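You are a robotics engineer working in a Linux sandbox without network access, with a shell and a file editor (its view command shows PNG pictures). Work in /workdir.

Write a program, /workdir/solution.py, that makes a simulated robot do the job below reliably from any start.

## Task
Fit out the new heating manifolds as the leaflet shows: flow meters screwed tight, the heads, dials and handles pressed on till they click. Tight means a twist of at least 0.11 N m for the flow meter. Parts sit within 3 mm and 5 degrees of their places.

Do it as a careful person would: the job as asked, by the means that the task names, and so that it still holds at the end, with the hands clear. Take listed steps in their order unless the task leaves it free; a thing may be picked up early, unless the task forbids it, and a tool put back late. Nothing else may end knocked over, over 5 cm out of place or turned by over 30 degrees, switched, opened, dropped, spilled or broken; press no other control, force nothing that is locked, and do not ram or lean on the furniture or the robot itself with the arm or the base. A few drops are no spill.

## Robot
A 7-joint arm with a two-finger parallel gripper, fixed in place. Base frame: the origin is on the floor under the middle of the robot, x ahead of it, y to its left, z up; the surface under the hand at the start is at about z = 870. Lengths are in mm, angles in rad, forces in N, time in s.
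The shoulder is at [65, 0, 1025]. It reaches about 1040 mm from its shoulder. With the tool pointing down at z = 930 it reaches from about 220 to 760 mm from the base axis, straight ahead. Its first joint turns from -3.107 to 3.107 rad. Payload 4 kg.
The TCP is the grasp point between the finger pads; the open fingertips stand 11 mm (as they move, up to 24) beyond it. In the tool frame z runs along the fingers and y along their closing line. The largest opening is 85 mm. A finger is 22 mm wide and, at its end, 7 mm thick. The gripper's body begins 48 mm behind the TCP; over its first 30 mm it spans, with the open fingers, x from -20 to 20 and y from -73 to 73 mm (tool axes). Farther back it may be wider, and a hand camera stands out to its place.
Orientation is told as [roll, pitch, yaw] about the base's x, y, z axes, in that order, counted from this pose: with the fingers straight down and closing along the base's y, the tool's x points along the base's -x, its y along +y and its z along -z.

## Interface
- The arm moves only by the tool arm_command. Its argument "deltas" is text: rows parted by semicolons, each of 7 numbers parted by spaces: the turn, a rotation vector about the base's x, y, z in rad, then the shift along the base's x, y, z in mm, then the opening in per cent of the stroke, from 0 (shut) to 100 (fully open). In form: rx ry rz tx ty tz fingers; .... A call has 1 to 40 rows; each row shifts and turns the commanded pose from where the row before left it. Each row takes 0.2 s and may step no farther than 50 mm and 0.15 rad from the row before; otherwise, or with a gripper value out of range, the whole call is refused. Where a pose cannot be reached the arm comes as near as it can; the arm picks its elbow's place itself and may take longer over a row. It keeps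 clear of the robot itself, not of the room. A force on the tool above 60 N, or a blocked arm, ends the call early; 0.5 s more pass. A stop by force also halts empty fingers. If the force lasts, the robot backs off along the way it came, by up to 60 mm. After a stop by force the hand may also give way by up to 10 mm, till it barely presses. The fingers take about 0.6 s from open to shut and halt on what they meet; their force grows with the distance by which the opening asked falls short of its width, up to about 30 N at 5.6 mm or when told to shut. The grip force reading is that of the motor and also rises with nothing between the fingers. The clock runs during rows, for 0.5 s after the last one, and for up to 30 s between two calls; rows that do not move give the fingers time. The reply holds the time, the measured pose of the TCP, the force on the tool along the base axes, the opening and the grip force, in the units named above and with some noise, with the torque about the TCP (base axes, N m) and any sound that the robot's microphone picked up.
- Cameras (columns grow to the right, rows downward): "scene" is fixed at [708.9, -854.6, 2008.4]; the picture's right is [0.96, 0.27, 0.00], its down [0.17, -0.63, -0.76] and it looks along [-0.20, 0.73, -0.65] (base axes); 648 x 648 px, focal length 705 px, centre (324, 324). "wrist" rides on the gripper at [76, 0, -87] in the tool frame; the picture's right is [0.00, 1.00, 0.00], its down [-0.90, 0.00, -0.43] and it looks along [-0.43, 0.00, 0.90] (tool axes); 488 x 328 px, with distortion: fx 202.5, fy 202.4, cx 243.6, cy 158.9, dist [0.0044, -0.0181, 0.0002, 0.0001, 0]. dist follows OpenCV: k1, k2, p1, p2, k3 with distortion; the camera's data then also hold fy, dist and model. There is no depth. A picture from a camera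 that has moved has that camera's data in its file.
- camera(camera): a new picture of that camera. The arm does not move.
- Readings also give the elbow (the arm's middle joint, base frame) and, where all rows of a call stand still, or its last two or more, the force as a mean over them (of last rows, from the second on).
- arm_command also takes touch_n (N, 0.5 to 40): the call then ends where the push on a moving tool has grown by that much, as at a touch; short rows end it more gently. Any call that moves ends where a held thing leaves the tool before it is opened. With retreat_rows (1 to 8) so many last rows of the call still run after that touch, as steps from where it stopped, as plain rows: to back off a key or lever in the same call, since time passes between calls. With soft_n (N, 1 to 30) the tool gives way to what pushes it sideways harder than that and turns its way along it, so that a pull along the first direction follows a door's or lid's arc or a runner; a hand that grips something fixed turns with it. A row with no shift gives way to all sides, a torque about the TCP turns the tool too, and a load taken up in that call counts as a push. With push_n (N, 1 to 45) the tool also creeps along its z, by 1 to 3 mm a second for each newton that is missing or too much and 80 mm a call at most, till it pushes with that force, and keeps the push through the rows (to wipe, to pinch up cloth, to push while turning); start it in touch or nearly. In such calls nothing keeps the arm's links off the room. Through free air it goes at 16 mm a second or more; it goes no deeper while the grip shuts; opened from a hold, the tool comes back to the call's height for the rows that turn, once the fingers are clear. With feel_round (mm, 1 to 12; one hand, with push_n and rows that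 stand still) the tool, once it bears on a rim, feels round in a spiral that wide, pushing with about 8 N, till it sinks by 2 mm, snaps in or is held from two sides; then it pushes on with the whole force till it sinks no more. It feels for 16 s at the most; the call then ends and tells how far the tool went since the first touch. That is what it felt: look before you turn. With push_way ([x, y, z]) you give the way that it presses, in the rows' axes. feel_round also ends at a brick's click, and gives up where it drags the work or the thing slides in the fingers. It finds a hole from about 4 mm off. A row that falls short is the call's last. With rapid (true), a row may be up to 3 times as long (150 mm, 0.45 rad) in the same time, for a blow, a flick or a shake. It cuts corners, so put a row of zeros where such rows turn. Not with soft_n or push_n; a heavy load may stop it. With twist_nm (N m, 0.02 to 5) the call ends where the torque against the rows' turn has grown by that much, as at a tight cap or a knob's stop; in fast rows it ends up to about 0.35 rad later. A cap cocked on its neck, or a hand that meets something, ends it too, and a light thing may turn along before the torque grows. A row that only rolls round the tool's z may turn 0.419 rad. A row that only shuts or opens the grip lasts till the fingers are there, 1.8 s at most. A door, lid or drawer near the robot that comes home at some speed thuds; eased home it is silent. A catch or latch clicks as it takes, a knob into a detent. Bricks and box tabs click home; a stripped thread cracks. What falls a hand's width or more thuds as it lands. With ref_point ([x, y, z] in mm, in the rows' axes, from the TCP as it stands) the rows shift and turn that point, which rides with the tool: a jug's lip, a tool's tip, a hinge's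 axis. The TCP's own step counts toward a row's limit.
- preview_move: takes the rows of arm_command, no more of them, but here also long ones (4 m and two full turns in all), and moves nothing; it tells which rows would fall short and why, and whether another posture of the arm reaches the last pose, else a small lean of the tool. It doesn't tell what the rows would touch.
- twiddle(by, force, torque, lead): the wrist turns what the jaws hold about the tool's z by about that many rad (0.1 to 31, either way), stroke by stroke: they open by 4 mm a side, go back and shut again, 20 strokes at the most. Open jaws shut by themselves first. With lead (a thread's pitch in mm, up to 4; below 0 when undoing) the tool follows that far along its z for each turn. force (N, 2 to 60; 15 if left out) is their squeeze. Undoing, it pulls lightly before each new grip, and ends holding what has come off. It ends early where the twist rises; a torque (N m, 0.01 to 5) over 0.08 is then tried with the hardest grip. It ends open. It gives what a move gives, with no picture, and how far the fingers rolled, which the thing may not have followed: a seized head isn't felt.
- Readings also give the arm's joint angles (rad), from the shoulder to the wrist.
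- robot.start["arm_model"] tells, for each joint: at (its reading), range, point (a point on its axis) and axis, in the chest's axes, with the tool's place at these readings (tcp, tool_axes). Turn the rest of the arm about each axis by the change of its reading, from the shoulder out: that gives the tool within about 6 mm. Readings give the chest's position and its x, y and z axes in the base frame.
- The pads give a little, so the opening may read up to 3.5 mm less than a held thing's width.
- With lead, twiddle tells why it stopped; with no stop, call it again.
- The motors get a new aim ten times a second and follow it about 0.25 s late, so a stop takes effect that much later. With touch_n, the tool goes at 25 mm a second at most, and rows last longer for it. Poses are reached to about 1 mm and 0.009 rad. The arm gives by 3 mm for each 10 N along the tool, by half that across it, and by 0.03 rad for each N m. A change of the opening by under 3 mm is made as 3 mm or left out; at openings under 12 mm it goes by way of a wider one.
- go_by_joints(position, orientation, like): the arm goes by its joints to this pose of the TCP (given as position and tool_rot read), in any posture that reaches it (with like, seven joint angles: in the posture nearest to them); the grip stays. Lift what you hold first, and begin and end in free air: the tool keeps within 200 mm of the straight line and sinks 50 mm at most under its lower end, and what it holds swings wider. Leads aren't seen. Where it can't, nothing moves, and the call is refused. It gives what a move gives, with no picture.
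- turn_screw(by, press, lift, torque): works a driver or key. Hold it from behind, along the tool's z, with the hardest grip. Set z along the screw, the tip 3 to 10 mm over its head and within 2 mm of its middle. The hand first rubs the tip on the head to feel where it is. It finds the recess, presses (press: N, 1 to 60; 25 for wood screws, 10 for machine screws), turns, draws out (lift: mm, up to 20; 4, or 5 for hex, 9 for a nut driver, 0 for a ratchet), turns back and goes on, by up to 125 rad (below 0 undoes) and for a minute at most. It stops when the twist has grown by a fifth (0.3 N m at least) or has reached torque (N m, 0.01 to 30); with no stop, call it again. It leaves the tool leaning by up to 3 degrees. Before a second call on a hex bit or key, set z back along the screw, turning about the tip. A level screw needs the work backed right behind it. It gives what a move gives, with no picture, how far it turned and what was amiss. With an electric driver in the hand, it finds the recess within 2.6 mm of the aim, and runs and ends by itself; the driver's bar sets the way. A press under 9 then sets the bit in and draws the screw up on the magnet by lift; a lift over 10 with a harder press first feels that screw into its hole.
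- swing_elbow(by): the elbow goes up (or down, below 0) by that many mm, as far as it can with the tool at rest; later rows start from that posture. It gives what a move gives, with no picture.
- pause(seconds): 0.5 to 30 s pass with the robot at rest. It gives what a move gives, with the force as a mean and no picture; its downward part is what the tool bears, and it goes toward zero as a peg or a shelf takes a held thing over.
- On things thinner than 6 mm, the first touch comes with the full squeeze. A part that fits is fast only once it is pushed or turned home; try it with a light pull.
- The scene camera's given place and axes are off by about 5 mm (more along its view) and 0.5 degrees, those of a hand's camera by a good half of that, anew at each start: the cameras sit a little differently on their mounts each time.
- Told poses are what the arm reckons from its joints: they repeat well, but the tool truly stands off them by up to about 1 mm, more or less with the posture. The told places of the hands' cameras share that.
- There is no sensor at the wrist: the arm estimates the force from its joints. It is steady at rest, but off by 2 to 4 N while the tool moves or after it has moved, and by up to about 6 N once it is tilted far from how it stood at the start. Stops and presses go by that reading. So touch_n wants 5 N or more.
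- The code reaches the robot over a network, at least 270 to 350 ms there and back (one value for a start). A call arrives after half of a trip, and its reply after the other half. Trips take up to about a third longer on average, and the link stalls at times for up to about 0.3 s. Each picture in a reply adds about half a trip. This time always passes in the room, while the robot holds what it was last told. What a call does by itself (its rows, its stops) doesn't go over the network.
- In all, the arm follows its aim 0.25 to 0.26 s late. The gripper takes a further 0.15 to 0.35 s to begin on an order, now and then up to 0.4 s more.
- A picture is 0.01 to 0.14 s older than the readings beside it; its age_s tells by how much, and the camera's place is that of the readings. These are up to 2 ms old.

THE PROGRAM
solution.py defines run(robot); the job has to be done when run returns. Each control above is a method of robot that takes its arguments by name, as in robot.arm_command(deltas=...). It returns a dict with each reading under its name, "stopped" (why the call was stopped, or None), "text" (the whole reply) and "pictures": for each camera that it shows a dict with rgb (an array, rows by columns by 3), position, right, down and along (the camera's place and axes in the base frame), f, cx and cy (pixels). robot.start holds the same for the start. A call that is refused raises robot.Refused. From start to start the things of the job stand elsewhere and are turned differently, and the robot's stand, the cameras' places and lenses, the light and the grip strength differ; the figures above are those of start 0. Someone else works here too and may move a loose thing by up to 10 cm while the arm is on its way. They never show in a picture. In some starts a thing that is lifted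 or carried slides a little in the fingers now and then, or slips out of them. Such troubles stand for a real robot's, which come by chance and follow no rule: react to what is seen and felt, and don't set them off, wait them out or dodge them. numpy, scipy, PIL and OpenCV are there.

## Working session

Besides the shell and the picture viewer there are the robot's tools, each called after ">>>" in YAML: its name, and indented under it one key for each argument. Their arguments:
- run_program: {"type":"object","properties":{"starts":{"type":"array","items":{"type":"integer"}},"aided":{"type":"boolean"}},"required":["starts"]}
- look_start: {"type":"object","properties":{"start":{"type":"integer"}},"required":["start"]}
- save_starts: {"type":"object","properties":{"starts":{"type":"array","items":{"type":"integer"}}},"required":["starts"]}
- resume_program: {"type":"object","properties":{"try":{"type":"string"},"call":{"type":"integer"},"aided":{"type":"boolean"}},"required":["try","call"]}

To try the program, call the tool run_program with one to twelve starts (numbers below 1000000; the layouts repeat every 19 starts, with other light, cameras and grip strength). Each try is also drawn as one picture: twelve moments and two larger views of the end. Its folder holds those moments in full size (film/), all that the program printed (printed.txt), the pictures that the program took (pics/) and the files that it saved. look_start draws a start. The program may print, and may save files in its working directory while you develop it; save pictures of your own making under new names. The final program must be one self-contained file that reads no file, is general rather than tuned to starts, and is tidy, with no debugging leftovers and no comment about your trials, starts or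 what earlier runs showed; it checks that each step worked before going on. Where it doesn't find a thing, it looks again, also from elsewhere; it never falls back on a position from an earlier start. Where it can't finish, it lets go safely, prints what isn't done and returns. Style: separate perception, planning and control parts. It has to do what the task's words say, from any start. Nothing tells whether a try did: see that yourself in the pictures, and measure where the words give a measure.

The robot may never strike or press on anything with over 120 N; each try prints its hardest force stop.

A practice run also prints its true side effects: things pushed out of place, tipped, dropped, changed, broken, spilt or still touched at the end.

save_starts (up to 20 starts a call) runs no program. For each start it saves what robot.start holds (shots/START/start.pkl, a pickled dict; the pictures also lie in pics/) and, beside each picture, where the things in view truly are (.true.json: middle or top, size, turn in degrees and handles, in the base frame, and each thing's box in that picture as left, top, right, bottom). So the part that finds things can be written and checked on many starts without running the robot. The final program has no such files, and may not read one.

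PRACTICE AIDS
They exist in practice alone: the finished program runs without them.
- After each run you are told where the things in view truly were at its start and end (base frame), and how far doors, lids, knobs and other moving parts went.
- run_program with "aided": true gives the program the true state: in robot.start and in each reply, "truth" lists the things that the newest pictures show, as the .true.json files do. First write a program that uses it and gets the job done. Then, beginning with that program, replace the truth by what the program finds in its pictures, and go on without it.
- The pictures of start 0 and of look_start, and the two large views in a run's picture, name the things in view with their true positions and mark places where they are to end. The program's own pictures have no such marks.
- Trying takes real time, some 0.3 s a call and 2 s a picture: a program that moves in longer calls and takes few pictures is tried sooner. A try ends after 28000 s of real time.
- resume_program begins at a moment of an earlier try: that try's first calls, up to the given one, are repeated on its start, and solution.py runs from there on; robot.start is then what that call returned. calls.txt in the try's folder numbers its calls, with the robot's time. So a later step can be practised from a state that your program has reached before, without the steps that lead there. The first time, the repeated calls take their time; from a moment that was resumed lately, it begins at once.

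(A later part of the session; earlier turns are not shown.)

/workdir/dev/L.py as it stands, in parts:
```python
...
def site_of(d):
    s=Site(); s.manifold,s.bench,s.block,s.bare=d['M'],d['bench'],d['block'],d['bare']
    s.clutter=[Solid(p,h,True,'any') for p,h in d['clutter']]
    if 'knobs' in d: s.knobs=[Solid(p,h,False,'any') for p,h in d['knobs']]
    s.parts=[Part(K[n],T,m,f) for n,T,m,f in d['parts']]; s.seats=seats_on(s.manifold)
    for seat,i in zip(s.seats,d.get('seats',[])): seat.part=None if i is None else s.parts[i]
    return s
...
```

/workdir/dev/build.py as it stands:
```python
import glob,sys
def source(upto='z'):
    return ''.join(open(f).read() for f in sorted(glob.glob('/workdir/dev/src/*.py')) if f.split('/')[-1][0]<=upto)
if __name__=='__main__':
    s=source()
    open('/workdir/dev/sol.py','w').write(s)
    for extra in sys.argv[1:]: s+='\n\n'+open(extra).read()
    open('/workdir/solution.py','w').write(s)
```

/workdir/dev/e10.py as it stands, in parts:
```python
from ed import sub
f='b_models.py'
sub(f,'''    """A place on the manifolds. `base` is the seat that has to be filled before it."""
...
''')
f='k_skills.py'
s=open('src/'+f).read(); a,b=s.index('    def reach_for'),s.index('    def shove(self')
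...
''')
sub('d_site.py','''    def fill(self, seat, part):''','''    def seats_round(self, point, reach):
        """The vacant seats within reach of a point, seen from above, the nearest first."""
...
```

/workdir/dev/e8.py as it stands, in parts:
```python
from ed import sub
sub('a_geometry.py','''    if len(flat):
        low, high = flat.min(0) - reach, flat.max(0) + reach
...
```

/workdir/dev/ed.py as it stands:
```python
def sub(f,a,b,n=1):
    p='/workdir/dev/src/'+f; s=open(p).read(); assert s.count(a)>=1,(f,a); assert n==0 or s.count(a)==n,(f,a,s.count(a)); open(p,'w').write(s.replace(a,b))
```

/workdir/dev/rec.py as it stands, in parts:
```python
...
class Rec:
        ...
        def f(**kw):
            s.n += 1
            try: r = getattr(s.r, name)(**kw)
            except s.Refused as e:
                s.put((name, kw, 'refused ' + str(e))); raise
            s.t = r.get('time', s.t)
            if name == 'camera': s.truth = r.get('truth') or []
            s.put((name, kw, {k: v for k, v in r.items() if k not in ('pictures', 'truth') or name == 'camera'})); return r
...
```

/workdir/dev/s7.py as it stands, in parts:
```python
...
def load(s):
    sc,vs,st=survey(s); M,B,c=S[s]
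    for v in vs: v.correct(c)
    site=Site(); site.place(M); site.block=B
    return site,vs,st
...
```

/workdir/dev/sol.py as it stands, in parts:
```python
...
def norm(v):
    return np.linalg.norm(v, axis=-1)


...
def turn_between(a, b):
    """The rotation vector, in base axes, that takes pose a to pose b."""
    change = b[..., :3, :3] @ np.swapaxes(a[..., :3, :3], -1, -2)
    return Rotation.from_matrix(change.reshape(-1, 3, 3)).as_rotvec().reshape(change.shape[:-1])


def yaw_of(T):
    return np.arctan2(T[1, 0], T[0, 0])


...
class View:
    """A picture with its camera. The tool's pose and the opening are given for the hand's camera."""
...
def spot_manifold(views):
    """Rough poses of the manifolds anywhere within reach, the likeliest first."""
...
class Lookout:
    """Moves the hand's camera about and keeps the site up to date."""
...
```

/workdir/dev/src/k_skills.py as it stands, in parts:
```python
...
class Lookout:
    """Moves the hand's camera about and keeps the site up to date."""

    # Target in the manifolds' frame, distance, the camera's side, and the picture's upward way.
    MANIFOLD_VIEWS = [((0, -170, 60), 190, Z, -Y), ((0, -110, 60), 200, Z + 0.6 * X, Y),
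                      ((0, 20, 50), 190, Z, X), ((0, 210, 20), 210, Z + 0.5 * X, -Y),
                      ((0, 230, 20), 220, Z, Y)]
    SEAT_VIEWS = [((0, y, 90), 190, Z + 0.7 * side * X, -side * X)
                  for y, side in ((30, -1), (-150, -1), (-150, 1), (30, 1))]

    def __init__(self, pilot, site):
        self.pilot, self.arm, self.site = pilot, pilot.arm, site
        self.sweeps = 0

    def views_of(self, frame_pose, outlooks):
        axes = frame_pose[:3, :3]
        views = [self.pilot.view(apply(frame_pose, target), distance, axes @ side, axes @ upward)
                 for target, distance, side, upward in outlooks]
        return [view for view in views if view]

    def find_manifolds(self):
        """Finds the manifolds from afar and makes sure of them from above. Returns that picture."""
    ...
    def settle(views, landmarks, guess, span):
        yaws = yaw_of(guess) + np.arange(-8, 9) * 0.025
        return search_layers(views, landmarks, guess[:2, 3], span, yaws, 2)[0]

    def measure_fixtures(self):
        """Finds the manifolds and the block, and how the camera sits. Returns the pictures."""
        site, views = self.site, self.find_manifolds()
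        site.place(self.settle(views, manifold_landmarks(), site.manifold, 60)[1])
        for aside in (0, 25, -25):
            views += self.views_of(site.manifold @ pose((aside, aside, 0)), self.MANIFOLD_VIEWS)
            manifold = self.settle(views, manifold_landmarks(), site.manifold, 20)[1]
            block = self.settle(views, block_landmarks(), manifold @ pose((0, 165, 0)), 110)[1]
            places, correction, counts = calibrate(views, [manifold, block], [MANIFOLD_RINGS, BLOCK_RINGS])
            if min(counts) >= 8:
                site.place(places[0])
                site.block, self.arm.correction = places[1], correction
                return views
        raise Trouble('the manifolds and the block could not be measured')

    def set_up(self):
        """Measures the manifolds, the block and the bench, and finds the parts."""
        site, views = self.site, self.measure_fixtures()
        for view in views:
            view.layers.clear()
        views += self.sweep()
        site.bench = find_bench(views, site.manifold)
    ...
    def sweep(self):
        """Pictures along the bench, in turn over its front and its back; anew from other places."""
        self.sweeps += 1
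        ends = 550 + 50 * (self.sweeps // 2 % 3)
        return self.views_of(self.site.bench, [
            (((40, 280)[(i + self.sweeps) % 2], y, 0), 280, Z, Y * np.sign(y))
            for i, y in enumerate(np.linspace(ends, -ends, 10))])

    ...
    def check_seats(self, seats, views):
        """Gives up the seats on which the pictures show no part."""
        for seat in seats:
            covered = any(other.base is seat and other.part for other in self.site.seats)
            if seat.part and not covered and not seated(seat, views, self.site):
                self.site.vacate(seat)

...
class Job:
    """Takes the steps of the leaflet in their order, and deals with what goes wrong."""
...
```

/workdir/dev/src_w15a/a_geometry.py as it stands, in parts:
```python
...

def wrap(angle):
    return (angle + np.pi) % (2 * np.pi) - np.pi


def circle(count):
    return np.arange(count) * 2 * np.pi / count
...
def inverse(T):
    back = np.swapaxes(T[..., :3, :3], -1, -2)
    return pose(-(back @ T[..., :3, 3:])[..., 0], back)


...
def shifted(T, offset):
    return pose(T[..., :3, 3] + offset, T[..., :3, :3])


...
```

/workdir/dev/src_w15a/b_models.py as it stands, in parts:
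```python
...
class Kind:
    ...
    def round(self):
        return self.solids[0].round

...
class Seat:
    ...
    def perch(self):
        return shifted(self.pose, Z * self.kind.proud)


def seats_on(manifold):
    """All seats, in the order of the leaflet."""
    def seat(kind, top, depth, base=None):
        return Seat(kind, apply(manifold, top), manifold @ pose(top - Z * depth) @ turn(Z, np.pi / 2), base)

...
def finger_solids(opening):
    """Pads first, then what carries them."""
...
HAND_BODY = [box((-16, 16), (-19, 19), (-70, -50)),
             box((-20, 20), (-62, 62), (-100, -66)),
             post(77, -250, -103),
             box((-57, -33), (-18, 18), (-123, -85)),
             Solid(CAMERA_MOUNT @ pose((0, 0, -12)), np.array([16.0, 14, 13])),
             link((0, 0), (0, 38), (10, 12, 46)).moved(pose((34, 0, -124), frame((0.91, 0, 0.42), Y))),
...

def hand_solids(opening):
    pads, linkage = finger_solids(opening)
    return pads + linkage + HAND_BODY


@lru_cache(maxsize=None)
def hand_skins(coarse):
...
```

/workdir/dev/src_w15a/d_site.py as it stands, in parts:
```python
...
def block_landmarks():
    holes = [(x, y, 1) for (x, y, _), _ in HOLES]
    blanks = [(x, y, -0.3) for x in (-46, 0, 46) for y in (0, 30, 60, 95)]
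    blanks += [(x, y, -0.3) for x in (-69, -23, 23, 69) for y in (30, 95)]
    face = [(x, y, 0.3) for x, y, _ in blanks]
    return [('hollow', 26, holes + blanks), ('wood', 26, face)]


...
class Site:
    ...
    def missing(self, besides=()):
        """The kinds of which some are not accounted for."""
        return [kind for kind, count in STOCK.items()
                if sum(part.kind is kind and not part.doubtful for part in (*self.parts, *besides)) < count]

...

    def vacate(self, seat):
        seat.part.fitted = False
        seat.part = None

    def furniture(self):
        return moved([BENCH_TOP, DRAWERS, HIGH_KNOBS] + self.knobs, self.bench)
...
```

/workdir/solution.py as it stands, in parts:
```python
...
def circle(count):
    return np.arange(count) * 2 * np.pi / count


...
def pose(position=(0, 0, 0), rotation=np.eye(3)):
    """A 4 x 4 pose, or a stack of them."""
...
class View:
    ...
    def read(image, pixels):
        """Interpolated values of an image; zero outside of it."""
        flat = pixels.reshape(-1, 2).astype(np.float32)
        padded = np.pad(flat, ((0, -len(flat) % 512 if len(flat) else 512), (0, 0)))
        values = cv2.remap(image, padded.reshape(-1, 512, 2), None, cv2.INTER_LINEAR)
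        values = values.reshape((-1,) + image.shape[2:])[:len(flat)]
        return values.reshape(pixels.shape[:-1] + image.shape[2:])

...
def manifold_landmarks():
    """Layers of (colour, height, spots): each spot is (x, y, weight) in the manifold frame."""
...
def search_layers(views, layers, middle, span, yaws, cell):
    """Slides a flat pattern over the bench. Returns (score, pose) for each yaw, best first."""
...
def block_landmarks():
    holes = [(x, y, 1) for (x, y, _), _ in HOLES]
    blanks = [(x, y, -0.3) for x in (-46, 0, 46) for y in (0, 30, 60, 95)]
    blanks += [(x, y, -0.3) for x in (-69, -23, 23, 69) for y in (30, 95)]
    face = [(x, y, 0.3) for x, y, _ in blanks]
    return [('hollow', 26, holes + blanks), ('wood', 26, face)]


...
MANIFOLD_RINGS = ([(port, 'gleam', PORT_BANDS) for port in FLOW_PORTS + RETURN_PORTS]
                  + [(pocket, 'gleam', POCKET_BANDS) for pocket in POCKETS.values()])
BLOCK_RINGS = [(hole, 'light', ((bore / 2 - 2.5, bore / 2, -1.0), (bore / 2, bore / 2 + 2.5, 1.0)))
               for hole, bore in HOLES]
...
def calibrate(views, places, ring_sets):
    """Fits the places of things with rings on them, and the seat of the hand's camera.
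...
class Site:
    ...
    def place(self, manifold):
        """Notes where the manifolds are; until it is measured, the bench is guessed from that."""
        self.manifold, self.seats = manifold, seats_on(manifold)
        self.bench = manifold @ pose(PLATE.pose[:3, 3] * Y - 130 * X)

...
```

```bash
cd /workdir/dev; export OMP_NUM_THREADS=1; python - <<'E'
from ed import sub
sub('k_skills.py','''    # Target in the manifolds' frame, distance, the camera's side, and the picture's upward way.
    MANIFOLD_VIEWS = [((0, -170, 60), 190, Z, -Y), ((0, -110, 60), 200, Z + 0.6 * X, Y),
                      ((0, 20, 50), 190, Z, X), ((0, 210, 20), 210, Z + 0.5 * X, -Y),
                      ((0, 230, 20), 220, Z, Y)]
''','''    # In the frame of the thing looked at: target, distance, the camera's side, and the picture's upward way.
    MANIFOLD_VIEWS = [((0, -170, 60), 190, Z, -Y), ((0, -110, 60), 200, Z + 0.6 * X, Y),
                      ((0, 20, 50), 190, Z, X)]
    BLOCK_VIEWS = [((0, 45, 20), 210, Z + 0.5 * X, -Y), ((0, 65, 20), 220, Z, Y)]
''',1)
sub('k_skills.py','''        """Finds the manifolds and the block, and how the camera sits. Returns the pictures."""
        site, views = self.site, self.find_manifolds()
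        site.place(self.settle(views, manifold_landmarks(), site.manifold, 60)[1])
        for aside in (0, 25, -25):
            views += self.views_of(site.manifold @ pose((aside, aside, 0)), self.MANIFOLD_VIEWS)
            manifold = self.settle(views, manifold_landmarks(), site.manifold, 20)[1]
            block = self.settle(views, block_landmarks(), manifold @ pose((0, 165, 0)), 110)[1]
            places, correction, counts = calibrate(views, [manifold, block], [MANIFOLD_RINGS, BLOCK_RINGS])
            if min(counts) >= 8:
                site.place(places[0])
                site.block, self.arm.correction = places[1], correction
                return views
        raise''','''        """Finds the manifolds and the block, and how the camera sits. Returns the pictures.

        The block is first looked for beyond the ball valves, and then all over the bench.
        """
        site, views = self.site, self.find_manifolds()
        site.place(self.settle(views, manifold_landmarks(), site.manifold, 60)[1])
        block = site.manifold @ pose(165 * Y)
        for aside in pose(np.outer((0, 25, -25), X + Y)):
            views += self.views_of(site.manifold @ aside, self.MANIFOLD_VIEWS)
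            views += self.views_of(block @ aside, self.BLOCK_VIEWS)
            manifold = self.settle(views, manifold_landmarks(), site.manifold, 20)[1]
            block = self.settle(views, block_landmarks(), block, 110)[1]
            places, correction, counts = calibrate(views, [manifold, block], [MANIFOLD_RINGS, BLOCK_RINGS])
            if min(counts) >= 8:
                site.place(places[0])
                site.block, self.arm.correction = places[1], correction
                return views
            views += self.sweep()
            block = search_layers(views, block_landmarks(), manifold[:2, 3], 700, circle(72), 4)[0][1]
        raise''',1)
E
cat room_only.py; python build.py; cp ../solution.py /tmp/clean.py; python - <<'E'
import re,ast,collections
s=open('/tmp/clean.py').read(); t=ast.parse(s)
print(len(s.splitlines()),'lines; longest',sorted((len(l) for l in s.splitlines()))[-8:])
words=collections.Counter(re.findall(r'[A-Za-z_]\w*',s))
for n in ast.walk(t):
    if isinstance(n,(ast.FunctionDef,ast.ClassDef)) and words[n.name]<2: print('unused',n.name)
    if isinstance(n,ast.Assign):
        for x in n.targets:
            for y in ast.walk(x):
                if isinstance(y,ast.Name) and words[y.id]<2: print('unused var',y.id)
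    if isinstance(n,(ast.Import,ast.ImportFrom)):
        for a in n.names:
            if words[(a.asname or a.name)]<2: print('unused import',a.name)
    if isinstance(n,ast.FunctionDef):
        names=collections.Counter(y.id for y in ast.walk(n) if isinstance(y,ast.Name) and isinstance(y.ctx,ast.Load))
        for a in n.args.args:
            if a.arg not in names and a.arg!='self': print('unused arg',n.name,a.arg)
        for y in ast.walk(n):
            if isinstance(y,ast.Name) and isinstance(y.ctx,ast.Store) and y.id not in names and y.id!='_': print('unused local',n.name,y.id)
        if 'self' in [a.arg for a in n.args.args] and 'self' not in names: print('no self',n.name)
print(max((n.end_lineno-n.lineno,n.name) for n in ast.walk(t) if isinstance(n,ast.FunctionDef)))
E
```

```text
def _work(self):
    self.lookout.set_up(); self.make_room()
Job.work=_work
3115 lines; longest [110, 111, 111, 111, 111, 112, 112, 112]
unused wrap
unused hand_solids
no self vacate
(38, 'calibrate')
```

```bash
cd /workdir/dev; export OMP_NUM_THREADS=1; grep -n "vacate" src/*.py; python - <<'E'
from ed import sub
sub('a_geometry.py','''def wrap(angle):
    return (angle + np.pi) % (2 * np.pi) - np.pi


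''','',1)
sub('b_models.py','''def hand_solids(opening):
    pads, linkage = finger_solids(opening)
    return pads + linkage + HAND_BODY


''','',1)
sub('d_site.py','''    def vacate(self, seat):
        seat.part.fitted = False
        seat.part = None

''','',1)
sub('b_models.py','''        return shifted(self.pose, Z * self.kind.proud)
''','''        return shifted(self.pose, Z * self.kind.proud)

    def vacate(self):
        self.part.fitted = False
        self.part = None
''',1)
sub('k_skills.py','self.site.vacate(seat)','seat.vacate()',1)
E
cat >> data.py <<'E'
def wrap(angle): return (angle + np.pi) % (2 * np.pi) - np.pi
def hand_solids(opening):
    pads, linkage = finger_solids(opening)
    return pads + linkage + HAND_BODY
E
cat > setup_only.py <<'E'
def _work(self):
    self.lookout.set_up()
    print('block', (inverse(self.site.manifold) @ self.site.block)[:2, [0, 3]].round(2).tolist(), len(self.site.parts), len(self.site.missing()))
Job.work=_work
E
python build.py setup_only.py rec.py; sed -i 's/site.manifold @ pose(165 \* Y)/site.manifold @ pose(-480 * Y)/' ../solution.py; grep -n "480" ../solution.py
```

```text
src/d_site.py:232:    def vacate(self, seat):
src/k_skills.py:128:                self.site.vacate(seat)
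2608:        block = site.manifold @ pose(-480 * Y)
```

>>> run_program:
  starts: [142,6,7,18]
  aided: true

```text
start 142: the program ran to its end; ended at 241 s after 96 calls; force stops 0; side effects: none; picture: runs/035_start142/film.png
truly, at the start (base frame, mm): valve insert middle [547.0, 174.0, 888.0], turned -163.0 degrees; valve insert middle [615.0, 22.0, 888.0], turned 69.0 degrees; valve insert middle [552.0, 107.0, 888.0], turned -85.0 degrees; valve insert middle [529.0, 289.0, 888.0], turned 96.0 degrees; flow meter middle [454.0, 441.0, 883.0], turned -34.0 degrees; valve head middle [419.0, -433.0, 890.0], turned 58.0 degrees; flow meter middle [544.0, 1.0, 883.0], turned -29.0 degrees; valve head middle [452.0, -344.0, 890.0], turned 157.0 degrees; flow meter middle [575.0, 380.0, 883.0], turned 130.0 degrees; valve head middle [653.0, -163.0, 890.0], turned -37.0 degrees; flow meter middle [541.0, -51.0, 883.0], turned 49.0 degrees; valve head middle [642.0, -422.0, 890.0], turned 8.0 degrees; dial thermometer middle [655.0, 159.0, 886.0], turned 54.0 degrees; wing handle middle [603.0, -289.0, 878.0], turned -18.0 degrees; dial thermometer middle [402.0, 304.0, 895.0], turned 107.0 degrees; wing handle middle [520.0, -249.0, 878.0], turned 82.0 degrees
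truly, at the end (base frame, mm): valve insert middle [547.0, 174.0, 888.0], turned -163.0 degrees; valve insert middle [615.0, 22.0, 888.0], turned 69.0 degrees; valve insert middle [552.0, 107.0, 888.0], turned -85.0 degrees; valve insert middle [529.0, 289.0, 888.0], turned 96.0 degrees; flow meter middle [454.0, 441.0, 883.0], turned -34.0 degrees; valve head middle [419.0, -433.0, 890.0], turned 58.0 degrees; flow meter middle [544.0, 1.0, 883.0], turned -29.0 degrees; valve head middle [452.0, -344.0, 890.0], turned 157.0 degrees; flow meter middle [575.0, 380.0, 883.0], turned 130.0 degrees; valve head middle [653.0, -163.0, 890.0], turned -37.0 degrees; flow meter middle [541.0, -51.0, 883.0], turned 49.0 degrees; valve head middle [642.0, -422.0, 890.0], turned 8.0 degrees; dial thermometer middle [655.0, 159.0, 886.0], turned 54.0 degrees; wing handle middle [603.0, -289.0, 878.0], turned -18.0 degrees; dial thermometer middle [402.0, 304.0, 895.0], turned 107.0 degrees; wing handle middle [520.0, -249.0, 878.0], turned 82.0 degrees
block [[-1.0, -6.51], [0.0, 227.48]] 16 0
Not fitted: valve insert, valve insert, valve insert, valve insert, valve head, valve head, valve head, valve head, flow meter, flow meter, flow meter, flow meter, blue dial, red dial, blue handle, red handle.

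start 6: the program ran to its end; ended at 239 s after 96 calls; force stops 0; side effects: none; picture: runs/035_start6/film.png
truly, at the start (base frame, mm): valve insert middle [526.0, -254.0, 888.0], turned 46.0 degrees; valve insert middle [580.0, -390.0, 888.0], turned 77.0 degrees; valve insert middle [506.0, -452.0, 888.0], turned 2.0 degrees; valve insert middle [692.0, -113.0, 888.0], turned 125.0 degrees; flow meter middle [533.0, -332.0, 883.0], turned -57.0 degrees; valve head middle [34.0, -685.0, 890.0], turned 176.0 degrees; flow meter middle [593.0, 7.0, 883.0], turned -67.0 degrees; valve head middle [227.0, -735.0, 890.0], turned -58.0 degrees; flow meter middle [674.0, -210.0, 883.0], turned -172.0 degrees; valve head middle [-10.0, -586.0, 890.0], turned -164.0 degrees; flow meter middle [400.0, -493.0, 883.0], turned 115.0 degrees; valve head middle [222.0, -585.0, 890.0], turned -19.0 degrees; dial thermometer middle [658.0, -52.0, 886.0], turned -6.0 degrees; wing handle middle [121.0, -698.0, 878.0], turned 47.0 degrees; dial thermometer middle [492.0, -147.0, 895.0], turned 165.0 degrees; wing handle middle [84.0, -531.0, 878.0], turned -29.0 degrees
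truly, at the end (base frame, mm): valve insert middle [526.0, -254.0, 888.0], turned 46.0 degrees; valve insert middle [580.0, -390.0, 888.0], turned 77.0 degrees; valve insert middle [506.0, -452.0, 888.0], turned 2.0 degrees; valve insert middle [692.0, -113.0, 888.0], turned 125.0 degrees; flow meter middle [533.0, -332.0, 883.0], turned -57.0 degrees; valve head middle [34.0, -685.0, 890.0], turned 176.0 degrees; flow meter middle [593.0, 7.0, 883.0], turned -67.0 degrees; valve head middle [227.0, -735.0, 890.0], turned -58.0 degrees; flow meter middle [674.0, -210.0, 883.0], turned -172.0 degrees; valve head middle [-10.0, -586.0, 890.0], turned -164.0 degrees; flow meter middle [400.0, -493.0, 883.0], turned 115.0 degrees; valve head middle [222.0, -585.0, 890.0], turned -19.0 degrees; dial thermometer middle [658.0, -52.0, 886.0], turned -6.0 degrees; wing handle middle [121.0, -698.0, 878.0], turned 47.0 degrees; dial thermometer middle [492.0, -147.0, 895.0], turned 165.0 degrees; wing handle middle [84.0, -531.0, 878.0], turned -29.0 degrees
block [[1.0, -6.08], [-0.0, 167.0]] 16 0
Not fitted: valve insert, valve insert, valve insert, valve insert, valve head, valve head, valve head, valve head, flow meter, flow meter, flow meter, flow meter, blue dial, red dial, blue handle, red handle.

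start 7: the program ran to its end; ended at 225 s after 89 calls; force stops 0; side effects: none; picture: runs/035_start7/film.png
truly, at the start (base frame, mm): valve insert middle [343.0, 633.0, 888.0], turned 18.0 degrees; valve insert middle [459.0, 535.0, 888.0], turned 151.0 degrees; valve insert middle [-9.0, 634.0, 888.0], turned -27.0 degrees; valve insert middle [201.0, 624.0, 888.0], turned -94.0 degrees; flow meter middle [163.0, 687.0, 883.0], turned -169.0 degrees; valve head middle [661.0, -88.0, 890.0], turned 169.0 degrees; flow meter middle [434.0, 407.0, 883.0], turned -11.0 degrees; valve head middle [644.0, 273.0, 890.0], turned -10.0 degrees; flow meter middle [258.0, 599.0, 883.0], turned -153.0 degrees; valve head middle [520.0, 25.0, 890.0], turned -43.0 degrees; flow meter middle [97.0, 709.0, 883.0], turned 43.0 degrees; valve head middle [414.0, 112.0, 890.0], turned -34.0 degrees; dial thermometer middle [251.0, 437.0, 898.0], turned 67.0 degrees; wing handle middle [574.0, 149.0, 878.0], turned -52.0 degrees; dial thermometer middle [356.0, 462.0, 886.0], turned 21.0 degrees; wing handle middle [696.0, 102.0, 878.0], turned -10.0 degrees
truly, at the end (base frame, mm): valve insert middle [343.0, 633.0, 888.0], turned 18.0 degrees; valve insert middle [-9.0, 634.0, 888.0], turned -27.0 degrees; valve insert middle [201.0, 624.0, 888.0], turned -94.0 degrees; flow meter middle [163.0, 687.0, 883.0], turned -169.0 degrees; valve head middle [661.0, -88.0, 890.0], turned 169.0 degrees; flow meter middle [434.0, 407.0, 883.0], turned -11.0 degrees; valve head middle [644.0, 273.0, 890.0], turned -10.0 degrees; flow meter middle [258.0, 599.0, 883.0], turned -153.0 degrees; valve head middle [520.0, 25.0, 890.0], turned -43.0 degrees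; flow meter middle [97.0, 709.0, 883.0], turned 43.0 degrees; valve head middle [414.0, 112.0, 890.0], turned -34.0 degrees; dial thermometer middle [251.0, 437.0, 898.0], turned 67.0 degrees; wing handle middle [574.0, 149.0, 878.0], turned -52.0 degrees; wing handle middle [696.0, 102.0, 878.0], turned -10.0 degrees; copper elbow middle [976.0, 188.0, 1137.0], turned -46.0 degrees; copper elbow middle [941.0, 227.0, 1137.0], turned -32.0 degrees
block [[1.0, -6.28], [0.0, 167.11]] 16 0
Not fitted: valve insert, valve insert, valve insert, valve insert, valve head, valve head, valve head, valve head, flow meter, flow meter, flow meter, flow meter, blue dial, red dial, blue handle, red handle.

start 18: the program ran to its end; ended at 237 s after 94 calls; force stops 0; side effects: none; picture: runs/035_start18/film.png
truly, at the start (base frame, mm): valve insert middle [284.0, 83.0, 888.0], turned -154.0 degrees; valve insert middle [428.0, 148.0, 888.0], turned -149.0 degrees; valve insert middle [585.0, -12.0, 888.0], turned -170.0 degrees; valve insert middle [284.0, 141.0, 888.0], turned 101.0 degrees; flow meter middle [520.0, -9.0, 883.0], turned 30.0 degrees; valve head middle [258.0, -53.0, 890.0], turned 174.0 degrees; flow meter middle [504.0, 299.0, 883.0], turned 42.0 degrees; valve head middle [343.0, -510.0, 890.0], turned 168.0 degrees; flow meter middle [483.0, -84.0, 883.0], turned -22.0 degrees; valve head middle [555.0, -246.0, 890.0], turned -92.0 degrees; flow meter middle [500.0, 48.0, 883.0], turned 96.0 degrees; valve head middle [386.0, -611.0, 890.0], turned 7.0 degrees; dial thermometer middle [332.0, 460.0, 886.0], turned 72.0 degrees; wing handle middle [610.0, -381.0, 878.0], turned -113.0 degrees; dial thermometer middle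 [438.0, 416.0, 887.0], turned 80.0 degrees; wing handle middle [422.0, -359.0, 878.0], turned 121.0 degrees
truly, at the end (base frame, mm): valve insert middle [284.0, 83.0, 888.0], turned -154.0 degrees; valve insert middle [585.0, -12.0, 888.0], turned -170.0 degrees; valve insert middle [284.0, 141.0, 888.0], turned 101.0 degrees; flow meter middle [520.0, -9.0, 883.0], turned 30.0 degrees; valve head middle [258.0, -53.0, 890.0], turned 174.0 degrees; valve head middle [343.0, -510.0, 890.0], turned 168.0 degrees; flow meter middle [483.0, -84.0, 883.0], turned -22.0 degrees; valve head middle [555.0, -246.0, 890.0], turned -92.0 degrees; flow meter middle [500.0, 48.0, 883.0], turned 96.0 degrees; valve head middle [386.0, -611.0, 890.0], turned 7.0 degrees; dial thermometer middle [332.0, 460.0, 886.0], turned 72.0 degrees; wing handle middle [610.0, -381.0, 878.0], turned -113.0 degrees; dial thermometer middle [438.0, 416.0, 887.0], turned 80.0 degrees; wing handle middle [422.0, -359.0, 878.0], turned 121.0 degrees; tap washers drawer middle [745.0, -717.0, 1063.0], slid to 0.0 (shut 0.0, open 160.0); tees drawer middle [745.0, -717.0, 1145.0], slid to 0.0 (shut 0.0, open 160.0)
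truly, parts that move: washers drawer slides from 0 (shut) to 160 (open) mm: 0 at the start, 0 to 0 on the way, 0 at the end; coach screws drawer slides from 0 (shut) to 160 (open) mm: 0 at the start, 0 to 0 on the way, 0 at the end; top bolts drawer slides from 0 (shut) to 160 (open) mm: 0 at the start, 0 to 0 on the way, 0 at the end; dowels drawer slides from 0 (shut) to 160 (open) mm: 0 at the start, 0 to 0 on the way, 0 at the end; nickel knobs drawer slides from 0 (shut) to 160 (open) mm: 0 at the start, 0 to 0 on the way, 0 at the end; nickel bars drawer slides from 0 (shut) to 160 (open) mm: 0 at the start, 0 to 0 on the way, 0 at the end; blocks drawer slides from 0 (shut) to 160 (open) mm: 0 at the start, 0 to 0 on the way, 0 at the end; mending drawer slides from 0 (shut) to 160 (open) mm: 0 at the start, 0 to 0 on the way, 0 at the end
block [[1.0, -6.07], [-0.0, 167.16]] 16 0
Not fitted: valve insert, valve insert, valve insert, valve insert, valve head, valve head, valve head, valve head, flow meter, flow meter, flow meter, flow meter, blue dial, red dial, blue handle, red handle.
```

```bash
cd /workdir/dev; export OMP_NUM_THREADS=1; python - <<'E'
from ed import sub
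sub('d_site.py','''    blanks += [(x, y, -0.3) for x in (-69, -23, 23, 69) for y in (30, 95)]
''','''    blanks += [(x, y, -0.3) for x in (-69, -23, 23, 69) for y in (30, 95, 125, 145)]
''',1)
E
python build.py rec.py; cat > bk2.py <<'E'
from L import *
from multiprocessing import Pool
def one(f):
    s,r,pics,c=pickle.load(open(f,'rb')); site=site_of(r)
    vs=[View(*p) for p in pics[:6]]
    sc,T=Lookout.settle(vs,block_landmarks(),site.manifold@pose(165*Y),110); e=inverse(site.block)@T
    return '%s %.1f err %.1f %.1f deg'%(f[8:-4],sc,norm(e[:2,3]),abs(np.degrees(yaw_of(e))))
if __name__=='__main__':
    with Pool(2) as P:
        for x in P.imap(one,sorted(glob.glob('setups2/*.pkl'))): print(x,flush=True)
E
python bk1.py > bk1.txt; awk '{print $3-$5, $0}' bk1.txt | sort -n | head -5; grep -c " 180 deg\|-180 deg" bk1.txt; python bk2.py > bk2.txt; sort -k4 -n bk2.txt | tail -4; sort -k5 -n bk2.txt | tail -3
```

```text
0.6 025_142 score 8.5 other 7.9 far 7.9 err [-5.  5.] -0 deg 0.7s
1.6 020_37 score 10.4 other 8.8 far 7.9 err [2. 8.] -0 deg 0.7s
1.6 024_68 score 10.3 other 8.7 far 8.1 err [-6.  1.] 0 deg 0.7s
1.7 020_28 score 10.6 other 8.9 far 7.9 err [-2.  1.] -0 deg 0.7s
1.8 021_42 score 10.9 other 9.1 far 8.1 err [2. 5.] -0 deg 0.7s
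0
022_69 10.7 err 6.0 1.4 deg
020_37 10.4 err 6.7 0.0 deg
024_68 10.7 err 6.8 0.0 deg
033_232 10.9 err 7.0 0.0 deg
024_76 11.1 err 3.6 1.4 deg
027_204 11.3 err 1.7 1.4 deg
029_16 10.9 err 4.5 1.4 deg
```

>>> save_starts:
  starts: [5000,5001,5002,5003,5004,5005,5006,5007,5008,5009,5010,5011,5012,5013,5014,5015,5016,5017,5018,5019]

```text
shots/5000: start.pkl, pics/000_scene.true.json, pics/000_wrist.true.json
shots/5001: start.pkl, pics/000_scene.true.json, pics/000_wrist.true.json
shots/5002: start.pkl, pics/000_scene.true.json, pics/000_wrist.true.json
shots/5003: start.pkl, pics/000_scene.true.json, pics/000_wrist.true.json
shots/5004: start.pkl, pics/000_scene.true.json, pics/000_wrist.true.json
shots/5005: start.pkl, pics/000_scene.true.json, pics/000_wrist.true.json
shots/5006: start.pkl, pics/000_scene.true.json, pics/000_wrist.true.json
shots/5007: start.pkl, pics/000_scene.true.json, pics/000_wrist.true.json
shots/5008: start.pkl, pics/000_scene.true.json, pics/000_wrist.true.json
shots/5009: start.pkl, pics/000_scene.true.json, pics/000_wrist.true.json
shots/5010: start.pkl, pics/000_scene.true.json, pics/000_wrist.true.json
shots/5011: start.pkl, pics/000_scene.true.json, pics/000_wrist.true.json
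shots/5012: start.pkl, pics/000_scene.true.json, pics/000_wrist.true.json
shots/5013: start.pkl, pics/000_scene.true.json, pics/000_wrist.true.json
shots/5014: start.pkl, pics/000_scene.true.json, pics/000_wrist.true.json
shots/5015: start.pkl, pics/000_scene.true.json, pics/000_wrist.true.json
shots/5016: start.pkl, pics/000_scene.true.json, pics/000_wrist.true.json
shots/5017: start.pkl, pics/000_scene.true.json, pics/000_wrist.true.json
shots/5018: start.pkl, pics/000_scene.true.json, pics/000_wrist.true.json
shots/5019: start.pkl, pics/000_scene.true.json, pics/000_wrist.true.json
```

>>> save_starts:
  starts: [5020,5021,5022,5023,5024,5025,5026,5027,5028,5029,5030,5031,5032,5033,5034,5035,5036,5037,5038,5039]

```text
shots/5020: start.pkl, pics/000_scene.true.json, pics/000_wrist.true.json
shots/5021: start.pkl, pics/000_scene.true.json, pics/000_wrist.true.json
shots/5022: start.pkl, pics/000_scene.true.json, pics/000_wrist.true.json
shots/5023: start.pkl, pics/000_scene.true.json, pics/000_wrist.true.json
shots/5024: start.pkl, pics/000_scene.true.json, pics/000_wrist.true.json
shots/5025: start.pkl, pics/000_scene.true.json, pics/000_wrist.true.json
shots/5026: start.pkl, pics/000_scene.true.json, pics/000_wrist.true.json
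shots/5027: start.pkl, pics/000_scene.true.json, pics/000_wrist.true.json
shots/5028: start.pkl, pics/000_scene.true.json, pics/000_wrist.true.json
shots/5029: start.pkl, pics/000_scene.true.json, pics/000_wrist.true.json
shots/5030: start.pkl, pics/000_scene.true.json, pics/000_wrist.true.json
shots/5031: start.pkl, pics/000_scene.true.json, pics/000_wrist.true.json
shots/5032: start.pkl, pics/000_scene.true.json, pics/000_wrist.true.json
shots/5033: start.pkl, pics/000_scene.true.json, pics/000_wrist.true.json
shots/5034: start.pkl, pics/000_scene.true.json, pics/000_wrist.true.json
shots/5035: start.pkl, pics/000_scene.true.json, pics/000_wrist.true.json
shots/5036: start.pkl, pics/000_scene.true.json, pics/000_wrist.true.json
shots/5037: start.pkl, pics/000_scene.true.json, pics/000_wrist.true.json
shots/5038: start.pkl, pics/000_scene.true.json, pics/000_wrist.true.json
shots/5039: start.pkl, pics/000_scene.true.json, pics/000_wrist.true.json
```

>>> save_starts:
  starts: [5040,5041,5042,5043,5044,5045,5046,5047,5048,5049,5050,5051,5052,5053,5054,5055,5056,5057,5058,5059]

```text
shots/5040: start.pkl, pics/000_scene.true.json, pics/000_wrist.true.json
shots/5041: start.pkl, pics/000_scene.true.json, pics/000_wrist.true.json
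shots/5042: start.pkl, pics/000_scene.true.json, pics/000_wrist.true.json
shots/5043: start.pkl, pics/000_scene.true.json, pics/000_wrist.true.json
shots/5044: start.pkl, pics/000_scene.true.json, pics/000_wrist.true.json
shots/5045: start.pkl, pics/000_scene.true.json, pics/000_wrist.true.json
shots/5046: start.pkl, pics/000_scene.true.json, pics/000_wrist.true.json
shots/5047: start.pkl, pics/000_scene.true.json, pics/000_wrist.true.json
shots/5048: start.pkl, pics/000_scene.true.json, pics/000_wrist.true.json
shots/5049: start.pkl, pics/000_scene.true.json, pics/000_wrist.true.json
shots/5050: start.pkl, pics/000_scene.true.json, pics/000_wrist.true.json
shots/5051: start.pkl, pics/000_scene.true.json, pics/000_wrist.true.json
shots/5052: start.pkl, pics/000_scene.true.json, pics/000_wrist.true.json
shots/5053: start.pkl, pics/000_scene.true.json, pics/000_wrist.true.json
shots/5054: start.pkl, pics/000_scene.true.json, pics/000_wrist.true.json
shots/5055: start.pkl, pics/000_scene.true.json, pics/000_wrist.true.json
shots/5056: start.pkl, pics/000_scene.true.json, pics/000_wrist.true.json
shots/5057: start.pkl, pics/000_scene.true.json, pics/000_wrist.true.json
shots/5058: start.pkl, pics/000_scene.true.json, pics/000_wrist.true.json
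shots/5059: start.pkl, pics/000_scene.true.json, pics/000_wrist.true.json
```

```bash
cd /workdir/dev; cat m1.py
```

```text
from L import *
from multiprocessing import Pool
def one(f):
    s,r,pics,c=pickle.load(open(f,'rb')); M=r['M']; tag=f[7:-4]
    g=open(run_dir(tag)+'/log.pkl','rb'); sc=None
    for _ in range(4):
        name,kw,x=pickle.load(g)
        if isinstance(x,dict) and 'scene' in x.get('pictures',{}): sc=x['pictures']['scene']
    G=spot_manifold([View(sc)]); err=lambda T:(round(float(norm((T-M)[:3,3]))),round(float(np.degrees(norm(turn_between(T,M))))))
    vs=[View(*p) for p in pics[:6]]
    s1,T1=Lookout.settle(vs[:1],manifold_landmarks(),G[0][1],60)
    T2=Lookout.settle(vs,manifold_landmarks(),T1,20)[1]; B=Lookout.settle(vs,block_landmarks(),T2@pose((0,165,0)),110)[1]
    pl,co,n=calibrate(vs,[T2,B],[MANIFOLD_RINGS,BLOCK_RINGS])
    return tag,[round(float(x[0]),1) for x in G[:2]],err(G[0][1]),round(float(s1),1),err(T1),err(T2),round(float(norm((pl[0]-M)[:3,3])),2),n.tolist()
if __name__=='__main__':
    with Pool(2) as P:
        for x in P.imap(one,sorted(glob.glob('setups/02*.pkl'))): print(*x,flush=True)
```

```bash
cd /workdir/dev; export OMP_NUM_THREADS=1; cat > m2.py <<'E'
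from L import *
from multiprocessing import Pool
S=pickle.load(open('sites.pkl','rb'))
def one(s):
    st=pickle.load(open(f'/workdir/shots/{s}/start.pkl','rb')); M=S[s%19][0]
    v=View(st['pictures']['scene']); G=spot_manifold([v]); err=lambda T:(round(float(norm((T-M)[:3,3]))),round(float(np.degrees(norm(turn_between(T,M))))))
    w=st['pictures']['wrist']['rgb']
    return s,s%19,round(float(G[0][0]),1),round(float(G[1][0]),1),*err(G[0][1]),np.median(w.reshape(-1,3),0).tolist()
if __name__=='__main__':
    with Pool(2) as P:
        for x in P.imap(one,range(5000,5060)): print(*x,flush=True)
E
python m2.py > m2.txt; sort -k5 -n m2.txt | tail -5; awk '{print $3-$4, $0}' m2.txt | sort -n | head -5
```

```text
5029 13 15.1 8.2 24 0 [102.0, 80.0, 67.0]
5002 5 14.7 9.7 28 0 [112.0, 101.0, 94.0]
5054 0 11.9 9.5 32 1 [113.0, 98.0, 95.0]
5001 4 13.9 7.0 34 0 [121.0, 95.0, 74.0]
5016 0 14.2 8.6 34 1 [96.0, 84.0, 66.0]
1.7 5010 13 9.1 7.4 3 0 [104.0, 76.0, 54.0]
2.4 5054 0 11.9 9.5 32 1 [113.0, 98.0, 95.0]
3.8 5033 17 13.8 10.0 6 0 [92.0, 77.0, 62.0]
3.9 5012 15 13.1 9.2 14 0 [97.0, 86.0, 77.0]
3.9 5022 6 14.1 10.2 24 1 [104.0, 86.0, 70.0]
```

```bash
cd /workdir/dev; cp -r src src_w15b; python build.py rec.py; tail -3 ../solution.py | cut -c1-80
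```

```text
    except Exception:
        say('CRASH', traceback.format_exc()); raise
    say('END cpu %.0f' % time.process_time(), job.undone())
```

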